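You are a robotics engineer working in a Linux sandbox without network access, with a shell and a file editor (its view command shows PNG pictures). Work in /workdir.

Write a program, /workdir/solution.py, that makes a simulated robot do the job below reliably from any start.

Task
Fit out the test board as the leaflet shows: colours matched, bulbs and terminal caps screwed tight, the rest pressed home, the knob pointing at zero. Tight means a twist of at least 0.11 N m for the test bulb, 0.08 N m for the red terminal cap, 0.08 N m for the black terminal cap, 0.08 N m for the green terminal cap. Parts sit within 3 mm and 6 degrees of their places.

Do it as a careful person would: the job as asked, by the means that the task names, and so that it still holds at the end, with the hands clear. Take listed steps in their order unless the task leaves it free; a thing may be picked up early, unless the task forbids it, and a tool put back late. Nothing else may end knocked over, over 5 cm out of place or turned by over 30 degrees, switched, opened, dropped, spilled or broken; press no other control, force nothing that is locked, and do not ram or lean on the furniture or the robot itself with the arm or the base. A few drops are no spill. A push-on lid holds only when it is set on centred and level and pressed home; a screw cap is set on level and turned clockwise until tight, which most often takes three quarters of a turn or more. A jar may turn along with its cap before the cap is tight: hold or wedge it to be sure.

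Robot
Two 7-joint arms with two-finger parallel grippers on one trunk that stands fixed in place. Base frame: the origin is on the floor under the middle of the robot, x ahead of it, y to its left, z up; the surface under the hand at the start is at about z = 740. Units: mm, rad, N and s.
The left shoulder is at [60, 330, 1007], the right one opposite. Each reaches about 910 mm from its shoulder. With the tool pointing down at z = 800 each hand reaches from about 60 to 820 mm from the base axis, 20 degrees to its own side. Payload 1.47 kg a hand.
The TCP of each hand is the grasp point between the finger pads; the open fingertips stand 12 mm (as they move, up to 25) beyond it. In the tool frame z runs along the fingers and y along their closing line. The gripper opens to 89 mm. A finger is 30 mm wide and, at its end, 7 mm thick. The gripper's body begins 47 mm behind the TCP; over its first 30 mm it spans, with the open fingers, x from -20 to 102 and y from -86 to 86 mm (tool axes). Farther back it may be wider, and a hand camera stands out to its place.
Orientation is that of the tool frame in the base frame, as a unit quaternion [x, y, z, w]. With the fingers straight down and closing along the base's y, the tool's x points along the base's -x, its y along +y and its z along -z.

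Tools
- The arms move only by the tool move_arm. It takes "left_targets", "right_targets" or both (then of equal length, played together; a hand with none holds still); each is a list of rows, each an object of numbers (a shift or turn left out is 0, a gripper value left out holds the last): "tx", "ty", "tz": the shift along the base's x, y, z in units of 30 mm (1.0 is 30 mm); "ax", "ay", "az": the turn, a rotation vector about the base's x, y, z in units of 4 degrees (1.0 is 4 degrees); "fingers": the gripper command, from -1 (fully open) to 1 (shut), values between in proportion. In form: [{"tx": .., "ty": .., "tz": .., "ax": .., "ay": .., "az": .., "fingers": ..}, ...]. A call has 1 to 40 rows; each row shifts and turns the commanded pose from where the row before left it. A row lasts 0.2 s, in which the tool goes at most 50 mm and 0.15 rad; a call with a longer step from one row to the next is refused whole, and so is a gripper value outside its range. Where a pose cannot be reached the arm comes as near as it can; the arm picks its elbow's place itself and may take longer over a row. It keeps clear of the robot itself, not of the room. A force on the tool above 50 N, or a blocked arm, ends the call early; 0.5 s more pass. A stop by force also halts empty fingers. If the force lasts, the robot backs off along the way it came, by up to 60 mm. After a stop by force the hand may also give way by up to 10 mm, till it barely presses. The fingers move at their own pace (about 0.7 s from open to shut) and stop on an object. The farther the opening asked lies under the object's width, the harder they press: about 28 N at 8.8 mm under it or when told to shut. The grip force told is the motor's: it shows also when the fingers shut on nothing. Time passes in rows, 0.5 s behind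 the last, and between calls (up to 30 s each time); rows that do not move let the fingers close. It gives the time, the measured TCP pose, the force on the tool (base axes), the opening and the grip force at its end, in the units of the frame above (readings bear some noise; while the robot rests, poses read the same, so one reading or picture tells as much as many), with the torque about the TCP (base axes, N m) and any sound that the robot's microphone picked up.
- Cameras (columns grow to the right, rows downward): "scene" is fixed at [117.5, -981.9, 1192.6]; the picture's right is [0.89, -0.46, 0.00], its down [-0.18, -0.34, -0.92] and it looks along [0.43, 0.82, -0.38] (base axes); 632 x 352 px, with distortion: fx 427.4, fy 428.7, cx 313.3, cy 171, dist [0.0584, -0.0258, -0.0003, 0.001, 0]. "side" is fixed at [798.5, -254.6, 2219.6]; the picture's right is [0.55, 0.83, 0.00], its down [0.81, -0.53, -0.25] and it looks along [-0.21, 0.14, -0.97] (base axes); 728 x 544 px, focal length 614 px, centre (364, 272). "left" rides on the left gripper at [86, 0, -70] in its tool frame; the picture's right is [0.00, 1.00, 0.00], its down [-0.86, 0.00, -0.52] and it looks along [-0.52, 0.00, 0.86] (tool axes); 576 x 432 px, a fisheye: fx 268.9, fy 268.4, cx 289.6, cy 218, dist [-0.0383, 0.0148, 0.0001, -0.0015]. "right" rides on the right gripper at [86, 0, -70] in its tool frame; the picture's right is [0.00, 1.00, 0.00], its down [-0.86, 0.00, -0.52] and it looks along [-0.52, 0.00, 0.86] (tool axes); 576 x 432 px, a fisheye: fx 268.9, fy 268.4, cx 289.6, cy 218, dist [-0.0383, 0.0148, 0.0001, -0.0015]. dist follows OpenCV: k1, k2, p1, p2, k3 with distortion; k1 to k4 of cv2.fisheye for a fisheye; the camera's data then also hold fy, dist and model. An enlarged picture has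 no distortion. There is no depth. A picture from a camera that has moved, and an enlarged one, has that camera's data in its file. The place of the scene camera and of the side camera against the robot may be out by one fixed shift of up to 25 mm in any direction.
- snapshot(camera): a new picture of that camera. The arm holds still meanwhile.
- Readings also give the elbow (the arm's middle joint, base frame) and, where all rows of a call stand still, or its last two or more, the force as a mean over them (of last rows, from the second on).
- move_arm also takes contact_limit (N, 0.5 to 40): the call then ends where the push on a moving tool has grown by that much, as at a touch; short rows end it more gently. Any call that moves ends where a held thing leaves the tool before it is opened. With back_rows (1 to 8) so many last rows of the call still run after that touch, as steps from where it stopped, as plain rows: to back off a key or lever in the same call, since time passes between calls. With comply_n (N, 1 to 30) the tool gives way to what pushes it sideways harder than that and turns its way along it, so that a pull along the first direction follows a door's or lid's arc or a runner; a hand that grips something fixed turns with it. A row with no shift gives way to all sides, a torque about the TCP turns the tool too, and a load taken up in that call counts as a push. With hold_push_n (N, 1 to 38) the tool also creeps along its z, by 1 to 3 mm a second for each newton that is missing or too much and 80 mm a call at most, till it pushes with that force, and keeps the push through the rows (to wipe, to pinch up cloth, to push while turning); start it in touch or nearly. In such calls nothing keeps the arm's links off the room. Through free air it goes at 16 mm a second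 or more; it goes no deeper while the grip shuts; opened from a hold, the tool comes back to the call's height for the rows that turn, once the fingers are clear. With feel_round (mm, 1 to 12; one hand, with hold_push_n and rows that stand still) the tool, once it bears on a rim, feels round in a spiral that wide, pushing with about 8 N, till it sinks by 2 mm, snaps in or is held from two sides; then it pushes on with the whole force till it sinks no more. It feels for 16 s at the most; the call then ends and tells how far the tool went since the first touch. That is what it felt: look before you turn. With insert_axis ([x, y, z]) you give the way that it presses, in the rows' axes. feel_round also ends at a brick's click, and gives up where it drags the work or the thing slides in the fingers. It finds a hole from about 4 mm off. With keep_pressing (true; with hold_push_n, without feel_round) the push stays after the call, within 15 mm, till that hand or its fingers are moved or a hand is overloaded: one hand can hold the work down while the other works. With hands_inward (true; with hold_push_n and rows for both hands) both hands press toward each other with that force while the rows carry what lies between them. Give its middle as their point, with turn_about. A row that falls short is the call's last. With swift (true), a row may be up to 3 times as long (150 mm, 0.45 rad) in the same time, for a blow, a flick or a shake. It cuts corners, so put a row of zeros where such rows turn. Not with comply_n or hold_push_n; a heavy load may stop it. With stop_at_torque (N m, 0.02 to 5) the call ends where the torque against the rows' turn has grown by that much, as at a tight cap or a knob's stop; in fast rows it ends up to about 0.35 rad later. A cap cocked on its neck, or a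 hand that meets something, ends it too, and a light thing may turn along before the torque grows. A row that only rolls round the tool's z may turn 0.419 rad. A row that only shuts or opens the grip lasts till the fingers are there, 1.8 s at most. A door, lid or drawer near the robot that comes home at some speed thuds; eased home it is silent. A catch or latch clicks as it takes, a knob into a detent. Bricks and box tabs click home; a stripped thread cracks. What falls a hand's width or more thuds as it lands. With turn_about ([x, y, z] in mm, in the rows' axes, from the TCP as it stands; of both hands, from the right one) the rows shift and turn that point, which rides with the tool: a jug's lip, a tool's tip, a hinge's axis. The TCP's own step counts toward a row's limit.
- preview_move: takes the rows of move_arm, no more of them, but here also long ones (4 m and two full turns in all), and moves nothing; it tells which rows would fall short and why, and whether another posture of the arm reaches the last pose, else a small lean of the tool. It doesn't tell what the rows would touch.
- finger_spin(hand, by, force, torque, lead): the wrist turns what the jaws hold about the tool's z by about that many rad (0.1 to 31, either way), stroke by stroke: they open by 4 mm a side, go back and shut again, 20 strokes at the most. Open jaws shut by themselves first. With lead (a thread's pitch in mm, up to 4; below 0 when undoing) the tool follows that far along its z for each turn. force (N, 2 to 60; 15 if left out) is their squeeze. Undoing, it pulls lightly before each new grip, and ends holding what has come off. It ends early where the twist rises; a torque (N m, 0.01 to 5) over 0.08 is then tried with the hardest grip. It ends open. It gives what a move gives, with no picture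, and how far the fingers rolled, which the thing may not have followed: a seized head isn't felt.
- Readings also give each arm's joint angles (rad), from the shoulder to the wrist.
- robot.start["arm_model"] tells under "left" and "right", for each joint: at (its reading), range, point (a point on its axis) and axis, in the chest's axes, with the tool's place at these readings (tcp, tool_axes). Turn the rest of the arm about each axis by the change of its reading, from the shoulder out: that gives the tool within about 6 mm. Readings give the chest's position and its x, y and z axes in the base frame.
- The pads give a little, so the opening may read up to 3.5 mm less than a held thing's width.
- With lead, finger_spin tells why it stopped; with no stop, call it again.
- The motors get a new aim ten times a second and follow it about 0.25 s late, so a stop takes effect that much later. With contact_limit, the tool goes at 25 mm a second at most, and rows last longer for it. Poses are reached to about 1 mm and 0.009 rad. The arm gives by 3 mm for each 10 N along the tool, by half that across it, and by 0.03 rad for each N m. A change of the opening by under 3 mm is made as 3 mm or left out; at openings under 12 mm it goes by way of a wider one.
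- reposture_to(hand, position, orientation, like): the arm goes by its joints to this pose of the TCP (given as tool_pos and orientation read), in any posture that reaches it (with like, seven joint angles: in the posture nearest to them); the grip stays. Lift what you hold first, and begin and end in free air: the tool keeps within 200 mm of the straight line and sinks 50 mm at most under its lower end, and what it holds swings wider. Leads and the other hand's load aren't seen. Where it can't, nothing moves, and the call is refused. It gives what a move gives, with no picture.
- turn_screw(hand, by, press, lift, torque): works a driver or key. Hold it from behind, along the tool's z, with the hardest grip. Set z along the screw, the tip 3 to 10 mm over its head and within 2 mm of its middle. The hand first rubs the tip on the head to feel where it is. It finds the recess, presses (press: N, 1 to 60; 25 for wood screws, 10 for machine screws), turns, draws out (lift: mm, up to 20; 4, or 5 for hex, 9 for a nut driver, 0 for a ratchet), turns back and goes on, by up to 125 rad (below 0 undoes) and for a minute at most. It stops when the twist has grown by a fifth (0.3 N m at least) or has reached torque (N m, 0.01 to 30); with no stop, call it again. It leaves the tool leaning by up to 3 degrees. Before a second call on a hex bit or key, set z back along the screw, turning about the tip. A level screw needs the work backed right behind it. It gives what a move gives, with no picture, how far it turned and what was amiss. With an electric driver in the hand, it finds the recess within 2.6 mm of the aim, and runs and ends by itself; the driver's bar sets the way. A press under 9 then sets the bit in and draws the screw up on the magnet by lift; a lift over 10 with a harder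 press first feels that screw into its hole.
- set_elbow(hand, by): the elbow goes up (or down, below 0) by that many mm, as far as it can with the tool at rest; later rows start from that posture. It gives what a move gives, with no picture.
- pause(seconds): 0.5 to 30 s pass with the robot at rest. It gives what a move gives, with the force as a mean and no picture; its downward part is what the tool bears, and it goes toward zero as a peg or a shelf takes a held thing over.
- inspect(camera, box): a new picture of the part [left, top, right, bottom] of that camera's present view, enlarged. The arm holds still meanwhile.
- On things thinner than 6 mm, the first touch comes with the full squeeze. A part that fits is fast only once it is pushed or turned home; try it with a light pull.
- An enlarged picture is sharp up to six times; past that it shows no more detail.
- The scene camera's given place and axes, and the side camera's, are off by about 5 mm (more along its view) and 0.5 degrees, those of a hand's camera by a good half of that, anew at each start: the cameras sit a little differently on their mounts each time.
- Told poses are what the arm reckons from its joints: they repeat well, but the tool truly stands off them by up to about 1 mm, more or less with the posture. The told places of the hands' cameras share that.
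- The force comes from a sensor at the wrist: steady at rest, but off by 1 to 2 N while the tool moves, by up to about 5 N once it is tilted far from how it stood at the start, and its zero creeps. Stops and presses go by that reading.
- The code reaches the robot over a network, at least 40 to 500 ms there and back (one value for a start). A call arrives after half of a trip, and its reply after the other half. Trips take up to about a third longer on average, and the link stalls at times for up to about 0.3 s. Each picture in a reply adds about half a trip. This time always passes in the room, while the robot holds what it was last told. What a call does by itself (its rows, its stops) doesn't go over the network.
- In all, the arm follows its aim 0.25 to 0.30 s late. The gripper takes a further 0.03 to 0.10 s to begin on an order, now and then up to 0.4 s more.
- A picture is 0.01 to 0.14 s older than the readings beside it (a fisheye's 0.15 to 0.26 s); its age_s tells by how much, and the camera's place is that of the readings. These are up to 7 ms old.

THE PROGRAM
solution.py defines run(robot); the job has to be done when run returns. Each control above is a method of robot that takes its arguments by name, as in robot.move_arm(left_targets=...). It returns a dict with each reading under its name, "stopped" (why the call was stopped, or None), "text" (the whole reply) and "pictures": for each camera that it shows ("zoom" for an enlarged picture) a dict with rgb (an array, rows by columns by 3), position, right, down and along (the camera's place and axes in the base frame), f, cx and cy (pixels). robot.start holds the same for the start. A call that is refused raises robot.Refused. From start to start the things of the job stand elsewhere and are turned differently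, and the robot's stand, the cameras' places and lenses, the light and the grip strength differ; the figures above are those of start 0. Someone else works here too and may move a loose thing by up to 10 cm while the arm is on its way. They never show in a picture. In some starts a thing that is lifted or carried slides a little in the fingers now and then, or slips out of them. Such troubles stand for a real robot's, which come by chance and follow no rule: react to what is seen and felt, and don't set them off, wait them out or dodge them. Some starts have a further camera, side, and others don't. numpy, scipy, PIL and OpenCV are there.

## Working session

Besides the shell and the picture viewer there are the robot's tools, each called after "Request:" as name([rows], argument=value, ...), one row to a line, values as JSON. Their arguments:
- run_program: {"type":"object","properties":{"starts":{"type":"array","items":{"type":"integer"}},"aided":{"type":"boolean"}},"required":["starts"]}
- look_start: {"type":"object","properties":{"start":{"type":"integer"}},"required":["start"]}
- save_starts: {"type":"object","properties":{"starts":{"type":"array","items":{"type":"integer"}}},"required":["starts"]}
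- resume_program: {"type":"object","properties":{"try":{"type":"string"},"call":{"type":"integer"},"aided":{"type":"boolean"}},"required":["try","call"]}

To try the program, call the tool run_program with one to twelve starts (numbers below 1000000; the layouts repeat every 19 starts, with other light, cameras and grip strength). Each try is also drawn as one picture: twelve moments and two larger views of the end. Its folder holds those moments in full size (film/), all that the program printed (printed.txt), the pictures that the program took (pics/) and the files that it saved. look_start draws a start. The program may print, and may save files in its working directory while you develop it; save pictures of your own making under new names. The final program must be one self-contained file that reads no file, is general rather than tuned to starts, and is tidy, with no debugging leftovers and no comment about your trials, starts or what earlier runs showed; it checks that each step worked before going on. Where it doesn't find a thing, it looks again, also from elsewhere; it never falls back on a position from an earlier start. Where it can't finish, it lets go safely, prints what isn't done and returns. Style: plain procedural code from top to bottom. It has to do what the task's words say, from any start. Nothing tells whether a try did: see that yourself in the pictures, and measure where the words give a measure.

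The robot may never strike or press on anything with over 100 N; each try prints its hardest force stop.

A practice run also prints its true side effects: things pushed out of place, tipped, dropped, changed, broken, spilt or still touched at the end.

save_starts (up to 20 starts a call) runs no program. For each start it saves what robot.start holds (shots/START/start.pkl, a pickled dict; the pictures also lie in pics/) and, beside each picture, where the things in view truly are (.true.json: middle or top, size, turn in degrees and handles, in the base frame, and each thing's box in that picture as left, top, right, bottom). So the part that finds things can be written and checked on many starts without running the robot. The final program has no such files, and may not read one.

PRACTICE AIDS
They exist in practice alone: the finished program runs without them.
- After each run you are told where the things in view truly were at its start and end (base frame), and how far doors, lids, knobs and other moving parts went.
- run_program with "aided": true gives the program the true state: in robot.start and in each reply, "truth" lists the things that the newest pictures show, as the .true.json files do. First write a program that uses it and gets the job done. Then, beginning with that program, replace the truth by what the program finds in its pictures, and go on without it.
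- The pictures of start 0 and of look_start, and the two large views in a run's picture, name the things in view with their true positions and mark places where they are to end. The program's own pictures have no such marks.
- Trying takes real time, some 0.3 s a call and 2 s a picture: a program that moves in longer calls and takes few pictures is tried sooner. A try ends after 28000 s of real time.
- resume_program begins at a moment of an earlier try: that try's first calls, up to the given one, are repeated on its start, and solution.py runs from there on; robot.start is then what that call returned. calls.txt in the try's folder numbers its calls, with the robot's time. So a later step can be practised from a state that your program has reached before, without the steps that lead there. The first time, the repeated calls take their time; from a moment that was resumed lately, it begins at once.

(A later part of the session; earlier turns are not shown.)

```bash
cd /workdir && cat dev/src/h_plan.py; cat dev/smallset.py; cat dev/e6.py; cat dev/dbg.py
```

```text
# ---------------------------------------------------------------- choosing grasps and places
# A grasp's use is "axial" (from the top, ready to set the part in), "side" or "foot" (by the shank, across or along
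# it, ready to pass it on) or "carry" (anyhow, only to lay it elsewhere). A grip is a part's pose in the tool frame.

STANDOFF = 65.0
SURE_DEPTH = 2.5  # a grasp must still hold if the fingers stop this much too early
SIDEWAYS = frame(-Z, -X)
FROM_ABOVE = frame(X, -Z)
LENGTHWISE = frame(Y, -X)
FINGER_ROOM = ((18, 4, 0), (12, 2, 3), (14, 0, 6), (7, 2, 9), (5, 0, 16))  # spare opening, margin, cost


def gripped(kind, tips):
    """The grip and the opening when the middle of the fingertips has this pose in the part's frame."""
    x, y, z = apply(inverse(tips), kind.points).T
    y = y[(np.abs(x) < 15) & (z < 0) & (z > -40)]
    y = y if len(y) > 2 else np.zeros(1)
    return inverse(tips @ shift([0, (y.max() + y.min()) / 2, -tip(np.ptp(y))])), np.ptp(y)


def facing(kind, place, direction):
    """The roll about a part's axis, as far as its shape is the same, that turns its x toward a direction."""
    x, y, _ = direction @ place[:3, :3]
    degrees = np.degrees(np.arctan2(y, x))
    return turn(Z, degrees if kind.round else 180 * round(degrees / 180))


def squared(part):
    """A part's pose with x up if it lies, and ahead if it stands."""
    return part.pose @ facing(part.kind, part.pose, Z if abs(part.pose[2, 2]) < 0.9 else X)


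def attitudes(kind, use):
    """Orientations of the tool in a part's frame, each with a cost."""
    rolls = [turn(Z, roll) for roll in range(0, 360, 12 if kind.round else 180 if use in ("side", "foot") else 90)]
    if use == "axial":
        return [(0, roll @ FROM_ABOVE) for roll in rolls]
    if use == "foot":
        return [(8, roll) for roll in rolls]
    if use == "side":
        return [(6 + abs(pitch) / 2, roll @ SIDEWAYS @ turn(Y, pitch)) for roll in rolls for pitch in (0, -10, 10)]
    leans = {"fuse": (0, -12, 12), "lens": ()}.get(kind.family, (0,))
    return ([(0, roll @ SIDEWAYS @ turn(Y, pitch)) for roll in rolls for pitch in range(0, 360, 12)]
            + [((20 if kind is BULB else 8) + abs(lean) / 2, turn(Z, roll) @ LENGTHWISE @ turn(Z, flip) @ turn(X, lean))
               for roll, flip, lean in product(range(0, 360, 12), (0, 180), leans)])


def footholds(kind, use, attitude):
    """Poses of the fingertips in a part's frame, each with a cost, the cheapest first."""
    if use == "axial":
        return [(rise, shift((kind.hold + rise) * Z) @ attitude) for rise in (0, 2.5, 5)]
    if use == "foot":
        return [(0, shift(kind.shank * Z) @ attitude)]
    heights = [kind.shank - 15] if use == "side" else kind.waists
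    centred = use == "side" or kind is LINK and abs(attitude[2, 1]) > 0.9  # a pad must bear on both pins or on none
    spots = product(enumerate(heights), (0,) if centred else (0, -7, 7, -11.5, 11.5), (9, 6.5, 4.4, 3))
    return sorted(((2 * k + abs(across) / 3 + 12 / depth, shift(height * Z) @ attitude @ shift([across, 0, depth]))
                   for (k, height), across, depth in spots), key=lambda foothold: foothold[0])


def finger_room(place, width):
    """The cost and the opening with which the fingers can come to a pose and shut there, or None."""
    shut = apply(place, pad_points(round(width))) - 1.2 * Z
    if free(shut, 0):
        for spare, margin, cost in FINGER_ROOM:
            if free(shut, margin) and free(apply(place, hand_points(round(width + spare))) - 1.2 * Z, margin):
                return cost, min(width + spare, OPEN)
    return None


def effort(hand, place, back=STANDOFF):
    """How hard it is for an arm to work at a pose, and to come from above or behind it; None if it cannot."""
    q = posture(hand, place)
    if q is None or not fits(hand, place, q, PALM_POINTS, 4):
        return None
    for stop in (place, shift(back * Z) @ place, place @ shift(-back * Z)):
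        there = posture(hand, stop, q)
        if (there is None or strain(there) > 2.1 or np.abs(there[:, None] - JOINT_RANGE).min() < 0.08
                or gap_between_arms(limb(hand, stop, there, PALM_POINTS), RESTING_LIMB[OTHER[hand]]) < 50):
            return None
    return 4 * strain(q) + 2 * max(1.3 - q[3], 0) + 20 * max(q[3] - 2.5, 0) + 0.2 * abs(q[6])


def grasps(hand, part, use):
    """Yields the grasps of one use with which a hand can take a part, the more upright ones first."""
    own, options = squared(part), []
    for cost, attitude in attitudes(part.kind, use):
        _, closing, along = (own @ attitude)[2, :3]
        tilt, skew = np.degrees(np.arccos(np.clip(-along, -1, 1))), np.degrees(np.arcsin(min(abs(closing), 1)))
        if tilt < 62 and skew < 36:
            options.append((cost + tilt / 4 + skew / 3, attitude))
    for cost, attitude in sorted(options, key=lambda option: option[0]):
        if posture(hand, pose((own @ attitude)[:3, :3], middle(part)) @ shift(-25 * Z)) is None:
            continue
        best = None
        for extra, tips in footholds(part.kind, use, attitude):
            if (best is None or cost + extra < best.cost) and apply(own @ tips, [15 * X, -15 * X])[:, 2].min() > world.table + 1.2:
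                grip, width = gripped(part.kind, tips)
                tried = any(close(own @ inverse(grip), failed, 8, 15) for failed in world.failed_grasps)
                room = None if tried or width < 8 else finger_room(own @ inverse(grip), width)
                if (room is not None and (best is None or cost + extra + room[0] < best.cost)
                        and gripped(part.kind, tips @ shift(-SURE_DEPTH * Z))[1] > width - 1.5):
                    best = SimpleNamespace(part=part, hand=hand, use=use, tool=inverse(grip), width=width,
                                           gap=room[1], cost=cost + extra + room[0])
        if best is not None:
            work = effort(hand, own @ best.tool)
            if work is not None:
                best.cost += work
                yield best


def grip_of(grasp):
    return inverse(squared(grasp.part) @ grasp.tool) @ grasp.part.pose


def next_seat(kind):
    return world.board @ next(seat for step_kind, seat in world.steps + STEPS if step_kind is kind)


def seating(kind, hand, grip, width):
    """The cost and the part's pose for the easiest way to bring a part so gripped to its seat, or None."""
    options = []
    for roll in range(0, 360, {"knob": 360, "bulb": 30, "lens": 30, "cap": 30}.get(kind.family, 180)):
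        seat = next_seat(kind) @ turn(Z, roll)
        place = seat @ inverse(grip)
        room, work = finger_room(place, width), effort(hand, place, 48)
        if room is not None and work is not None:
            options.append((room[0] + work, seat))
    return min(options, key=lambda option: option[0], default=None)


def setting_hands(kind):
    """The hands that can set a part in once it has been passed to them, with the cost."""
    grip, width = gripped(kind, shift(max(kind.shank + 2.5, kind.hold) * Z) @ FROM_ABOVE)
    ways = {hand: seating(kind, hand, grip, width) for hand in HANDS}
    return {hand: way[0] for hand, way in ways.items() if way is not None}


def direct_grasp(part, setters):
    """The best grasp that brings a part to its seat without laying it down again, or None."""
    options = []
    for hand, cost in setters.items():
        options += [(cost + grasp.cost, grasp) for use in ("side", "foot")
                    for grasp in islice(grasps(OTHER[hand], part, use), 3)]
        for grasp in islice(grasps(hand, part, "axial"), 30):
            way = seating(part.kind, hand, grip_of(grasp), grasp.width)
            if way is not None:
                options.append((way[0] + grasp.cost, grasp))
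    return min(options, key=lambda option: option[0], default=(0, None))[1]


def clearings(kind, near):
    """Bare spots on the table, the roomy ones that both arms reach first."""
    bare = (world.heights[0] < world.table + 0.5) & footprint(world.table_top)
    room = CELL * cv2.distanceTransform(np.uint8(bare), cv2.DIST_L2, 5)[::7, ::7].ravel()
    spots = MAP_CORNER + CELL * np.indices(MAP_SHAPE)[:, ::7, ::7].reshape(2, -1).T
    reach = np.max([np.linalg.norm(spots - SHOULDER[hand][:2], axis=1) for hand in HANDS], axis=0)
    edge = spots[:, 0] - world.table_top[:, 0].min()
    cost = (np.maximum(kind.radius + 25 - room, 0) + np.maximum(reach - 620, 0) / 4 + np.maximum(65 - edge, 0) / 2
            + np.linalg.norm(spots - near[:2], axis=1) / 100)
    for doubtful in world.to_look_at:
        room[np.linalg.norm(spots - doubtful[:2], axis=1) < 70] = 0
    chosen = []
    for k in np.argsort(cost + 1000 * (room < 0.6 * kind.radius + 12))[:600]:
        if all(np.linalg.norm(spots[k] - spot) > 25 for spot in chosen):
            chosen.append(spots[k])
    return chosen[:40]


def better_place(kind, hand, grip, width, near):
    """A pose on the bare table where a hand can lay a part so gripped and from where it can go to its seat."""
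    setters, best = setting_hands(kind), None
    toward_wrist = facing(kind, grip, -Z)
    ways = [turn(Y, kind.lying) @ turn(Z, 180) @ inverse(toward_wrist)] + [np.eye(4)] * bool(kind.small)
    for count, spot in enumerate(clearings(kind, near)):
        if best is not None and best[0] < 12 + 2 * count:
            break
        for attitude, yaw in product(ways, range(0, 360, 30)):
            rest_pose = laid(kind, turn(Z, yaw) @ attitude, spot, world.table)
            place = rest_pose @ inverse(grip)
            if place[2, 2] > -0.4 or not free(apply(rest_pose, kind.points[::3]) + 0.5 * Z, 8):
                continue
            room = finger_room(shift(0.5 * Z) @ place, width)
            work = None if room is None else effort(hand, place)
            onward = None if work is None else direct_grasp(SimpleNamespace(kind=kind, pose=rest_pose), setters)
            if onward is not None and (best is None or count + room[0] + work + onward.cost < best[0]):
                best = count + room[0] + work + onward.cost, rest_pose
    return None if best is None else best[1]


def any_place(kind, hand, grip, near):
    """A pose on the bare table where a hand that points straight down can leave a part so gripped."""
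    for spot in clearings(kind, near):
        own = laid(kind, frame([*(spot - SHOULDER[hand][:2]), 0], -Z) @ grip, spot, world.table)
        if effort(hand, own @ inverse(grip)) is not None:
            return own
    raise Setback("there is no place to lay the " + kind.name)


def carrying_grasp(part):
    """The best grasp with which a part can be moved to a better place, or None."""
    options = [grasp for hand in HANDS for grasp in islice(grasps(hand, part, "carry"), 12)]
    for grasp in sorted(options, key=lambda grasp: grasp.cost)[:8]:
        if better_place(part.kind, grasp.hand, grip_of(grasp), grasp.width, middle(part)) is not None:
            return grasp
    return None


def loose_parts(kind=None):
    return [part for part in world.parts if part.pose is not None and not part.done and (kind is None or part.kind is kind)]


def best_grasp(part, setters):
    """The best grasp of a part: one that leads straight to its seat, unless moving it first is much easier."""
    direct = direct_grasp(part, setters)
    carrying = carrying_grasp(part) if direct is None or direct.cost > 20 else None
    if carrying is not None:
        carrying.cost += 18
    return min(filter(None, (direct, carrying)), key=lambda grasp: grasp.cost, default=None)


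def pressing(spot):
    """Tool poses in which the shut fingertips bear on a spot, the upright ones first."""
    for tilt, yaw in product((0, 15, -15, 30, -30, 45, -45), range(0, 360, 30)):
        yield frame(heading(yaw), -Z, spot) @ turn(Y, tilt) @ shift([15 * np.sign(tilt), 0, -tip(0)])


def steadying(grasp):
    """How the other hand can hold down the rack on which a part stands while this grasp takes it; or None."""
    hand, part, taking = OTHER[grasp.hand], grasp.part, squared(grasp.part) @ grasp.tool
    taker = [limb(grasp.hand, stop, posture(grasp.hand, taking), hand_points(round(OPEN)))
             for stop in (taking, shift(STANDOFF * Z) @ taking)]
    rack = min((rack[1::2].mean(0) for rack in world.racks), key=lambda top: np.linalg.norm(top - middle(part)))
    for share in (0.2, 0, -0.2):
        for place in pressing(rack + share * (middle(part) - rack) * [1, 1, 0]):
            if (finger_room(shift(3 * Z) @ place, 0) and effort(hand, place) is not None and all(
                    gap_between_arms(limb(hand, place, posture(hand, place), hand_points(0)), other) > 55 for other in taker)):
                return place
    return None


def dragging(part, setters):
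    """How the shut fingertips, pressed on a part's top, can drag it to where it can be gripped; or None."""
    points = apply(part.pose, part.kind.points)
    crest = points[points[:, 2] > points[:, 2].max() - 1].mean(0)
    core, on_table = 0.8 * points + 0.2 * middle(part), footprint(world.table_top)
    ways = [distance * heading(bearing) for distance in (25, 50, 75, 100) for bearing in range(0, 360, 20)]
    rolls = part.kind.round and not part.kind.small
    for way in sorted(ways, key=lambda way: np.linalg.norm(way) + rolls * np.linalg.norm(np.cross(way, part.pose[:3, 2]))):
        if (all(free(core + share * way, 0) for share in (0.25, 0.5, 0.75)) and free(points + way + Z, 0)
                and on_table[cells(points + way + 25 * unit(way))].all()
                and best_grasp(SimpleNamespace(kind=part.kind, pose=shift(way) @ part.pose), setters)):
            for place, hand in product(pressing(crest), HANDS):
                if all(finger_room(stop, 0) and effort(hand, stop) is not None for stop in (place, shift(way) @ place)):
                    return SimpleNamespace(part=part, hand=hand, use="drag", place=place, way=way)
    return None


def on_its_seat(part):
    return np.linalg.norm((part.pose - next_seat(part.kind))[:2, 3]) < 6


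def choose_grasp(kind):
    """The grasp with which to go on: of a part of this kind if at all possible, else of one that is in its way.

    Failing that, or after several missed grips, a way to drag the part free.
    """
    wanted, options = list(filter(on_its_seat, loose_parts(kind))) or loose_parts(kind), []
    redraw(wanted)
    setters = setting_hands(kind)
    for part in wanted:
        redraw([part])
        missed = sum(np.linalg.norm(failed[:3, 3] - middle(part)) < 60 for failed in world.failed_grasps)
        options.append(best_grasp(part, setters) if missed < 3 else None)
    if any(options):
        return min(filter(None, options), key=lambda grasp: grasp.cost)
    for part, neighbour in product(wanted, loose_parts()):
        if neighbour is not part and np.linalg.norm(middle(part) - middle(neighbour)) < 90:
            redraw([part, neighbour])
            if best_grasp(part, setters):
                redraw([neighbour])
                grasp = carrying_grasp(neighbour)
                if grasp is not None:
                    return grasp
    world.failed_grasps.clear()
    for part in wanted:
        redraw([part])
        grasp = dragging(part, setters)
        if grasp is not None:
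            return grasp
    return None
import sys; sys.path.insert(0,'/workdir/dev')
from ev import *
def each(patterns,names=('hover','grip')):
    for pat in patterns:
        for run in sorted(glob.glob('/workdir/runs/'+pat)):
            get=setup(run)
            for e in events(run):
                if e['name'] in names and K[e['kind']].small:
                    yield run.split('/')[-1],e,K[e['kind']],[get(k) for k in e['views']]
# recovery test: each part is dropped once on purpose, soon after it is lifted
_pick_up = pick_up
DROPPED = set()
RNG = np.random.default_rng(5)


def pick_up(grasp):
    _pick_up(grasp)
    hand, name = grasp.hand, grasp.part.kind.name
    if name not in DROPPED:
        DROPPED.add(name)
        for _ in range(30):
            spot = np.r_[RNG.uniform(400, 680), RNG.uniform(-420, 420), world.table]
            if heights(50)[cells(spot)] > world.table + 51 or not footprint(world.table_top + 0)[cells(spot * [1, 1.25, 1])]:
                continue
            place = frame(spot - SHOULDER[hand], -Z, spot + RNG.uniform(70, 95) * Z) @ turn(heading(RNG.uniform(0, 360)), RNG.uniform(15, 55))
            q = posture(hand, place)
            if q is not None and fits(hand, place, q, outline(hand), ROOMY):
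                travel(hand, place)
                break
        set_fingers(hand, 80)
        log("DROP", name, tool(hand)[:3, 3])
        lose(grasp.part, tool(hand)[:3, 3], "was dropped on purpose")


_run = run
_begin = begin


def begin(robot):
    _begin(robot)
    world.steps = [STEPS[k] for k in (0, 8, 12, 13, 14, 15, 16, 17)]


import pickle, traceback, time, os
np.set_printoptions(precision=2, suppress=True, linewidth=200)
DBG = SimpleNamespace(file=None, views=[], calls=0, events=[])


def log(*words):
    if DBG.file is None:
        DBG.file = open("log.txt" if os.path.basename(os.getcwd()) != "workdir" else "/tmp/log.txt", "w", buffering=1)
    t = getattr(world, "readings", {}).get("time", 0)
    print(f"[{DBG.calls} {t:.0f}]", *[f"{w:.2f}" if isinstance(w, float) else w for w in words], file=DBG.file)


def record(name, arguments, reply):
    DBG.calls += 1
    extra = " | ".join(l for l in reply["text"].split("\n") if not l.startswith(("left_", "right_", "chest", "time", "left joints", "right joints", "stops so far")))
    if name != "inspect" and (extra.strip() or name not in ("move_arm", "reposture_to") or len(arguments) > 1 and name == "move_arm"):
        hand = arguments.get("hand") or ("left" if "left_targets" in arguments else "right")
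        log("   >", name, hand, {k: v for k, v in arguments.items() if "targets" not in k and k not in ("hand", "like", "position", "orientation", "insert_axis")}, tool(hand)[:3, 3], "F", reply.get(hand + "_ft_force"),
            "w", opening(hand), extra.replace("; the commanded pose now lies on the row's line, as far along as the tool got", "")[:260])


def record_view(view):
    view.call = DBG.calls
    view.number = len(DBG.views)
    DBG.views.append(SimpleNamespace(**{k: v for k, v in vars(view).items() if k != "rgb"}))


def event(name, **data):
    with open("events.pkl" if os.path.basename(os.getcwd()) != "workdir" else "/tmp/events.pkl", "ab") as f:
        pickle.dump(dict(name=name, call=DBG.calls, **data), f)


job = run


def run(robot):
    try:
        job(robot)
    except Exception:
        log(traceback.format_exc())
        print(traceback.format_exc()[-600:])
    pickle.dump(dict(views=DBG.views, mount=world.mount, mount_error=world.mount_error), open("views.pkl", "wb"))
    print("cpu", round(time.process_time()))
```

```bash
cd /workdir && cat dev/ev.py; cat dev/lg.sh; ls runs | tail -30; df -h /workdir | tail -1; cat dev/src/e_scene.py
```

```text
import sys; sys.path.insert(0,'/workdir/dev')
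from data import *
K={k.name:k for k in S.KINDS}
def events(run):
    out=[]
    with open(run+'/events.pkl','rb') as f:
        while True:
            try: out.append(pickle.load(f))
            except EOFError: return out
def setup(run):
    W.fixtures=np.full(S.MAP_SHAPE,740,np.float32)
    V=load(run); files=sorted(glob.glob(run+'/pics/*_zoom.png'),key=lambda f:int(f.split('/')[-1].split('_')[0]))
    def get(k):
        V[k].rgb=cv2.imread(files[k])[:,:,::-1].copy(); return V[k]
    me=W.mount_error; W.cast={}; S.balance_colours([get(k) for k in range(24)]); W.mount_error=me
    return get
def label(im,t): cv2.putText(im,t,(2,11),0,0.38,(255,255,0),1,cv2.LINE_AA); return im
if __name__=='__main__':
    run,size,cols=sys.argv[1],int(sys.argv[2]),int(sys.argv[3]); get=setup(run); calls=[int(a) for a in sys.argv[4:]]
    ims=[label(draw(get(k),K[e['kind']],e['pose'],size),f"{e['call']} {e['name']} {e['fit']:.2f}") for e in events(run) if e['call'] in calls for k in e['views']]
    mont(ims,cols,'/workdir/pics/a.png')
#!/bin/bash
grep -vE "swing|maybe|leaning|found|stock|true_up" $1/log.txt | sed -e 's/stopped in row [0-9]* ([a-z]* hand): //; s/the force on the tool changed by as much as was asked/TOUCH/; s/; the commanded pose is now the measured one//; s/it sank and bears again, or is held from two sides/SANK/; s/the [a-z]* tool went since the first touch/went/; s/> move_arm//; s/.contact_limit.: /cl/; s/.hold_push_n.: /push/; s/.feel_round.: /feel/; s/stops so far: [0-9]*, the hardest at [0-9]* N//; s/  */ /g' | cut -c1-200
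023_start5
023_start8
024_start0
024_start11
024_start16
024_start3
024_start8
025_start57
025_start58
025_start59
025_start60
025_start62
025_start71
026_start71
027_start71
028_start71
029_start71
030_start71
031_start61
031_start63
031_start64
031_start65
031_start66
031_start67
031_start68
031_start90
032_start0
032_start1
032_start2
032_start4
/dev/vda        252G  3.6G   78G   5% /


# ---------------------------------------------------------------- colours

# Bounds of log(red / green), log(green / blue) and log brightness.
COLOURS = {"table": ((0.2, 0.56), (-0.05, 0.23), (0, 9)),
           "cream": ((-0.06, 0.12), (0.09, 0.3), (4.7, 9)),
           "wood": ((0.06, 0.42), (0.24, 0.7), (0, 9)),
           "black": ((-0.16, 0.19), (-0.16, 0.19), (0, 4.9)),
           "white": ((-0.15, 0.18), (-0.15, 0.18), (4.55, 9)),
           "metal": ((-0.16, 0.2), (-0.16, 0.19), (0, 9)),
           "brass": ((-0.05, 0.55), (0.24, 2), (0, 9)),
           "red": ((0.56, 3), (-0.1, 0.42), (0, 9)),
           "orange": ((0.12, 1.2), (0.4, 3), (0, 9)),
           "yellow": ((-0.15, 0.24), (0.43, 3), (0, 9)),
           "green": ((-3, -0.22), (0.15, 2), (0, 9)),
           "blue": ((-2, -0.1), (-2, -0.12), (0, 9))}
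TABLE_TONE = (0.37, 0.09)


def tones(view, rgb):
    red, green, blue = np.moveaxis(np.log(rgb[..., :3] + np.float32(4)), -1, 0)
    cast = world.cast[view.hand]
    return np.stack([red - green - cast[0], green - blue - cast[1], (red + green + blue) / 3], -1)


def likeness(tone, colour):
    """From 1, well within the colour's bounds, to -1, well outside them."""
    low, high = np.float32(COLOURS[colour]).T
    inside = np.minimum(tone - low, high - tone) / np.float32([0.05, 0.05, 0.15])
    return np.clip(np.minimum(np.minimum(inside[..., 0], inside[..., 1]), inside[..., 2]), -1, 1)


def balance_colours(views):
    """Measures each camera's colour cast on the table top."""
    for hand in HANDS:
        world.cast[hand] = (0.0, 0.0)
        tone = np.vstack([tones(v, v.rgb[::8, ::8]).reshape(-1, 3) for v in views if v.hand == hand])
        world.cast[hand] = (np.median(tone[likeness(tone, "table") > 0, :2], axis=0) - TABLE_TONE).tolist()


def overhead(view, image, corner, shape, step, level):
    """A view's image laid onto a level grid whose rows run along x; NaN where it shows nothing."""
    lens = np.array([[view.f, 0, view.centre[0]], [0, view.f, view.centre[1]], [0, 0, 1]])
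    grid = np.array([[0, step, corner[0]], [step, 0, corner[1]], [0, 0, level], [0, 0, 1]])
    return cv2.warpPerspective(np.float32(image), lens @ inverse(eye(view))[:3] @ grid, shape[::-1],
                               flags=cv2.INTER_LINEAR | cv2.WARP_INVERSE_MAP, borderValue=(np.nan,) * 4)


def mosaic(views, images, level, combine=np.add):
    """The views' images over the whole map: their mean, or their least or greatest; -1 where none shows."""
    total, count = np.zeros(MAP_SHAPE, np.float32), np.zeros(MAP_SHAPE, np.float32)
    for view, image in zip(views, images):
        layer = overhead(view, image, MAP_CORNER, MAP_SHAPE, CELL, level)
        shown = np.isfinite(layer)
        total = np.where(shown, np.where(count > 0, combine(total, layer), layer), total)
        count += shown
    return np.where(count > 0, total / (np.maximum(count, 1) if combine is np.add else 1), -1)


def colour_mosaic(views, colour, level, combine=np.add):
    return mosaic(views, (likeness(tones(v, v.rgb), colour) for v in views), level, combine)


def patches(mask, least_area):
    """The connected patches of a map, largest first, each as its points' x and y."""
    count, labels, stats, _ = cv2.connectedComponentsWithStats(np.uint8(mask))
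    return [np.float32(MAP_CORNER + CELL * np.argwhere(labels == k))
            for k in sorted(range(1, count), key=lambda k: -stats[k, 4]) if stats[k, 4] * CELL ** 2 >= least_area]


def paint(image, points, value):
    """Fills the convex hull of points given as column and row."""
    hull = cv2.convexHull(np.int32(np.clip(points, -8000, 8000) * 16))
    return cv2.fillConvexPoly(image, hull, value, shift=4)


def footprint(points):
    return paint(np.zeros(MAP_SHAPE, np.uint8), (points[:, 1::-1] - MAP_CORNER[::-1]) / CELL, 1) > 0


def opened(mask, size):
    return cv2.morphologyEx(np.uint8(mask), cv2.MORPH_OPEN, np.ones((size, size))) > 0


# ---------------------------------------------------------------- the board and the cameras

def find_board(views):
    """Roughly: where a cream rectangle of the board's size fits best."""
    cream = np.float32(colour_mosaic(views, "cream", world.table + BOARD_HEIGHT))
    best = -np.inf
    for yaw in range(-20, 21, 2):
        pattern = np.zeros((200, 240), np.float32)
        for grow, value in ((14, -1), (0, 1)):
            corners = apply(turn(Z, yaw), box((-108 - grow, 108 + grow), (-178 - grow, 178 + grow), (0,)))
            paint(pattern, corners[:, 1::-1] / CELL + [120, 100], value)
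        score = cv2.matchTemplate(cream, pattern, cv2.TM_CCORR)
        if score.max() > best:
            best, spot = score.max(), np.unravel_index(score.argmax(), score.shape)
            middle = MAP_CORNER + CELL * np.add(spot, [100, 120])
            world.board = shift([*middle, world.table + BOARD_HEIGHT]) @ turn(Z, yaw)


def peak(score):
    """Where a map is highest, to a fraction of a cell."""
    i, j = np.add(np.unravel_index(score[1:-1, 1:-1].argmax(), np.subtract(score.shape, 2)), 1)
    return [i, j] + np.clip([(a - c) / (2 * min(a + c - 2 * b, -1e-9))
                             for a, b, c in (score[i - 1:i + 2, j], score[i, j - 1:j + 2])], -1, 1)


def find_holes(view, reach):
    """The board's empty holes in a view, as their numbers and pixels."""
    step, places, scores = 0.25, apply(world.board, HOLES), {}
    pattern = -np.float32(np.clip(2.2 - step * np.hypot(*np.mgrid[-18:19, -18:19]), 0, 0.4))
    count = int(reach / step)
    grey = view.rgb.mean(2)
    for number, place in enumerate(places):
        patch = overhead(view, grey, place[:2] - step * (count + 18), (2 * count + 37,) * 2, step, place[2])
        if np.isfinite(patch).all():
            scores[number] = cv2.matchTemplate(patch, pattern, cv2.TM_CCOEFF_NORMED)
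    if len(scores) < 8:
        return [], []
    near = np.hypot(*(np.moveaxis(np.indices((2 * count + 1,) * 2), 0, -1) - peak(sum(scores.values()))).T).T < 8
    numbers = [n for n, score in scores.items() if score[near].max() > 0.6]
    spots = [places[n] + [*(step * (peak(np.where(near, scores[n], -1)) - count)), 0] for n in numbers]
    return numbers, project(view, np.reshape(spots, (-1, 3)))


def small_move(change):
    """The pose for three shifts in mm and a rotation vector in degrees."""
    return pose(Rotation.from_rotvec(np.radians(change[3:])).as_matrix(), change[:3])


def true_up(views):
    """Fits the board's pose and the cameras' mounting errors to the holes; the arms may stand a little off."""
    rough, values = world.board, np.zeros(16)
    for reach in (10, 4):
        seen = [(view, *find_holes(view, reach)) for view in views]
        seen = [sight for sight in seen if len(sight[1]) >= 8]
        if min(sum(sight[0].hand == hand for sight in seen) for hand in HANDS) < 2:
            return False

        def misfit(values):
            world.board = rough @ small_move(np.r_[values[:3], 0, 0, values[3]])
            world.mount_error = {"left": small_move(values[4:10]), "right": small_move(values[10:16])}
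            pixels = [(project(view, apply(world.board, HOLES[numbers]) + off) - spots).ravel() / 0.4
                      for (view, numbers, spots), off in zip(seen, values[16:].reshape(-1, 3))]
            return np.concatenate(pixels + [values[16:] / 0.4, values[2:3] / 0.7,
                                            values[4:16] / np.tile([3, 3, 3, 0.4, 0.4, 0.4], 2)])

        fit = least_squares(misfit, np.r_[values[:16], np.zeros(3 * len(seen))], loss="soft_l1", max_nfev=30)
        values, error = fit.x, np.median(np.abs(misfit(fit.x)))
        log("true_up", len(seen), sum(len(s[1]) for s in seen), error, world.board[:3, 3], values[3:16], np.abs(values[16:]).max())  #DBG
    world.table = world.board[2, 3] - BOARD_HEIGHT
    return error < 1.5


# ---------------------------------------------------------------- the other fixtures

RACK_HEIGHT = 16.0
LEAFLET_HEIGHT = 275.0
LEAFLET_SLOPE = 2.2


def prism(corners, low, high):
    return np.array([(x, y, z) for x, y in corners for z in (low, high)])


def find_leaflet(views, on_table):
    """The ends of the leaflet's foot: the straight near edge of the large white patch, left end last."""
    white = colour_mosaic(views, "white", world.table, np.maximum) > 0
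    bare = colour_mosaic(views, "table", world.table, np.maximum) > 0
    x = MAP_CORNER[0] + CELL * np.arange(MAP_SHAPE[0])[:, None]
    found = patches(opened(white & ~bare & on_table & (x > world.board[0, 3] + 120), 5), 15000)
    if not found:
        return None
    front = np.array([(found[0][found[0][:, 1] == y, 0].min(), y) for y in np.unique(found[0][:, 1])])
    lines = [np.polyfit(*front[[k, k + 40]].T[::-1], 1) for k in range(0, len(front) - 40, 3)]
    on_line = max((np.abs(np.polyval(line, front[:, 1]) - front[:, 0]) < 3 for line in lines), key=np.sum)
    line = np.polyfit(*front[on_line].T[::-1], 1)
    return np.array([[np.polyval(line, y), y, world.table] for y in front[on_line, 1][[0, -1]]])


def map_fixtures(views):
    """Finds the table's edges, the racks and the leaflet, and draws them and the board into the map of heights."""
    table = patches(opened(colour_mosaic(views, "table", world.table) > 0.3, 5), 3000)
    (near, right), (far, left) = np.percentile(np.vstack(table), [0.02, 99.98], axis=0)
    world.table_top = box((near, far), (right, left), (world.table,))
    on_table = footprint(world.table_top)
    world.clutter = [(colour, apply(world.board, body)) for colour, body in BOARD_BODIES]
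    rim = footprint(apply(world.board, box((-121, 121), (-191, 191), (0,))))
    wood = ~opened(colour_mosaic(views, "wood", world.table + RACK_HEIGHT - 1) < 0.4, 5)
    world.racks = []
    ground = np.moveaxis(np.indices(MAP_SHAPE), 0, -1) * CELL + MAP_CORNER
    fixtures = np.where(ground[..., 0] > far - 10, world.table + 900, world.table)
    foot = find_leaflet(views, on_table)
    if foot is not None:
        along, width = unit(foot[1] - foot[0]), np.linalg.norm(foot[1] - foot[0])
        leaflet = frame(np.cross(along, Z), Z, foot[0])
        back, across = np.moveaxis((ground - foot[0, :2]) @ leaflet[:2, :2], -1, 0)
        covered = (back > -2) & (across > -4) & (across < width + 4)
        rise = np.clip(LEAFLET_SLOPE * (back + 4), 0, LEAFLET_HEIGHT)
        fixtures = np.maximum(fixtures, world.table + covered * rise)
        sheet = [(-2, 0), (LEAFLET_HEIGHT / LEAFLET_SLOPE, LEAFLET_HEIGHT), (230, LEAFLET_HEIGHT), (230, 0)]
        world.clutter.append(("white", apply(leaflet, [(x, y, z) for x, z in sheet for y in (-4, width + 4)])))
        wood &= ~covered
    for patch in patches(opened(wood & on_table & ~rim, 15), 4000):
        world.racks.append(prism(cv2.boxPoints(cv2.minAreaRect(patch)), world.table, world.table + RACK_HEIGHT))
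    for body in [apply(world.board, body) for _, body in BOARD_BODIES] + world.racks:
        fixtures = np.maximum(fixtures, footprint(body) * body[:, 2].max())
    world.fixtures = np.float32(fixtures)
    log("table", near, far, right, left, "leaflet", None if foot is None else foot[:, :2].ravel(), "racks", [np.r_[r.mean(0)[:2], np.ptp(r, axis=0)[:2]] for r in world.racks])  #DBG
    redraw()


def get_bearings():
    """Surveys the table, finds the board, trues up the cameras on it and maps the fixtures. Gives the views."""
    views = survey()
    balance_colours(views)
    find_board(views)
    map_fixtures(views)
    close_ups = []
    for distance in (200, 250):
        holes = apply(world.board, HOLES.mean(0))
        for hand in HANDS[::-1]:
            outward = unit((holes - SHOULDER[hand]) * [1, 1, 0])
            for yaw, lean in ((-110, 0 * Z), (-40, 0.5 * np.cross(outward, Z)), (0, 0.5 * outward), (110, 0 * Z)):
                close_ups.append(look(holes, 105, distance, lean - Z, [hand], yaw))
            rest(hand)
        if true_up(views + [view for view in close_ups if view is not None]):
            map_fixtures(views)
            return views
    raise Setback("the board was not found")
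```

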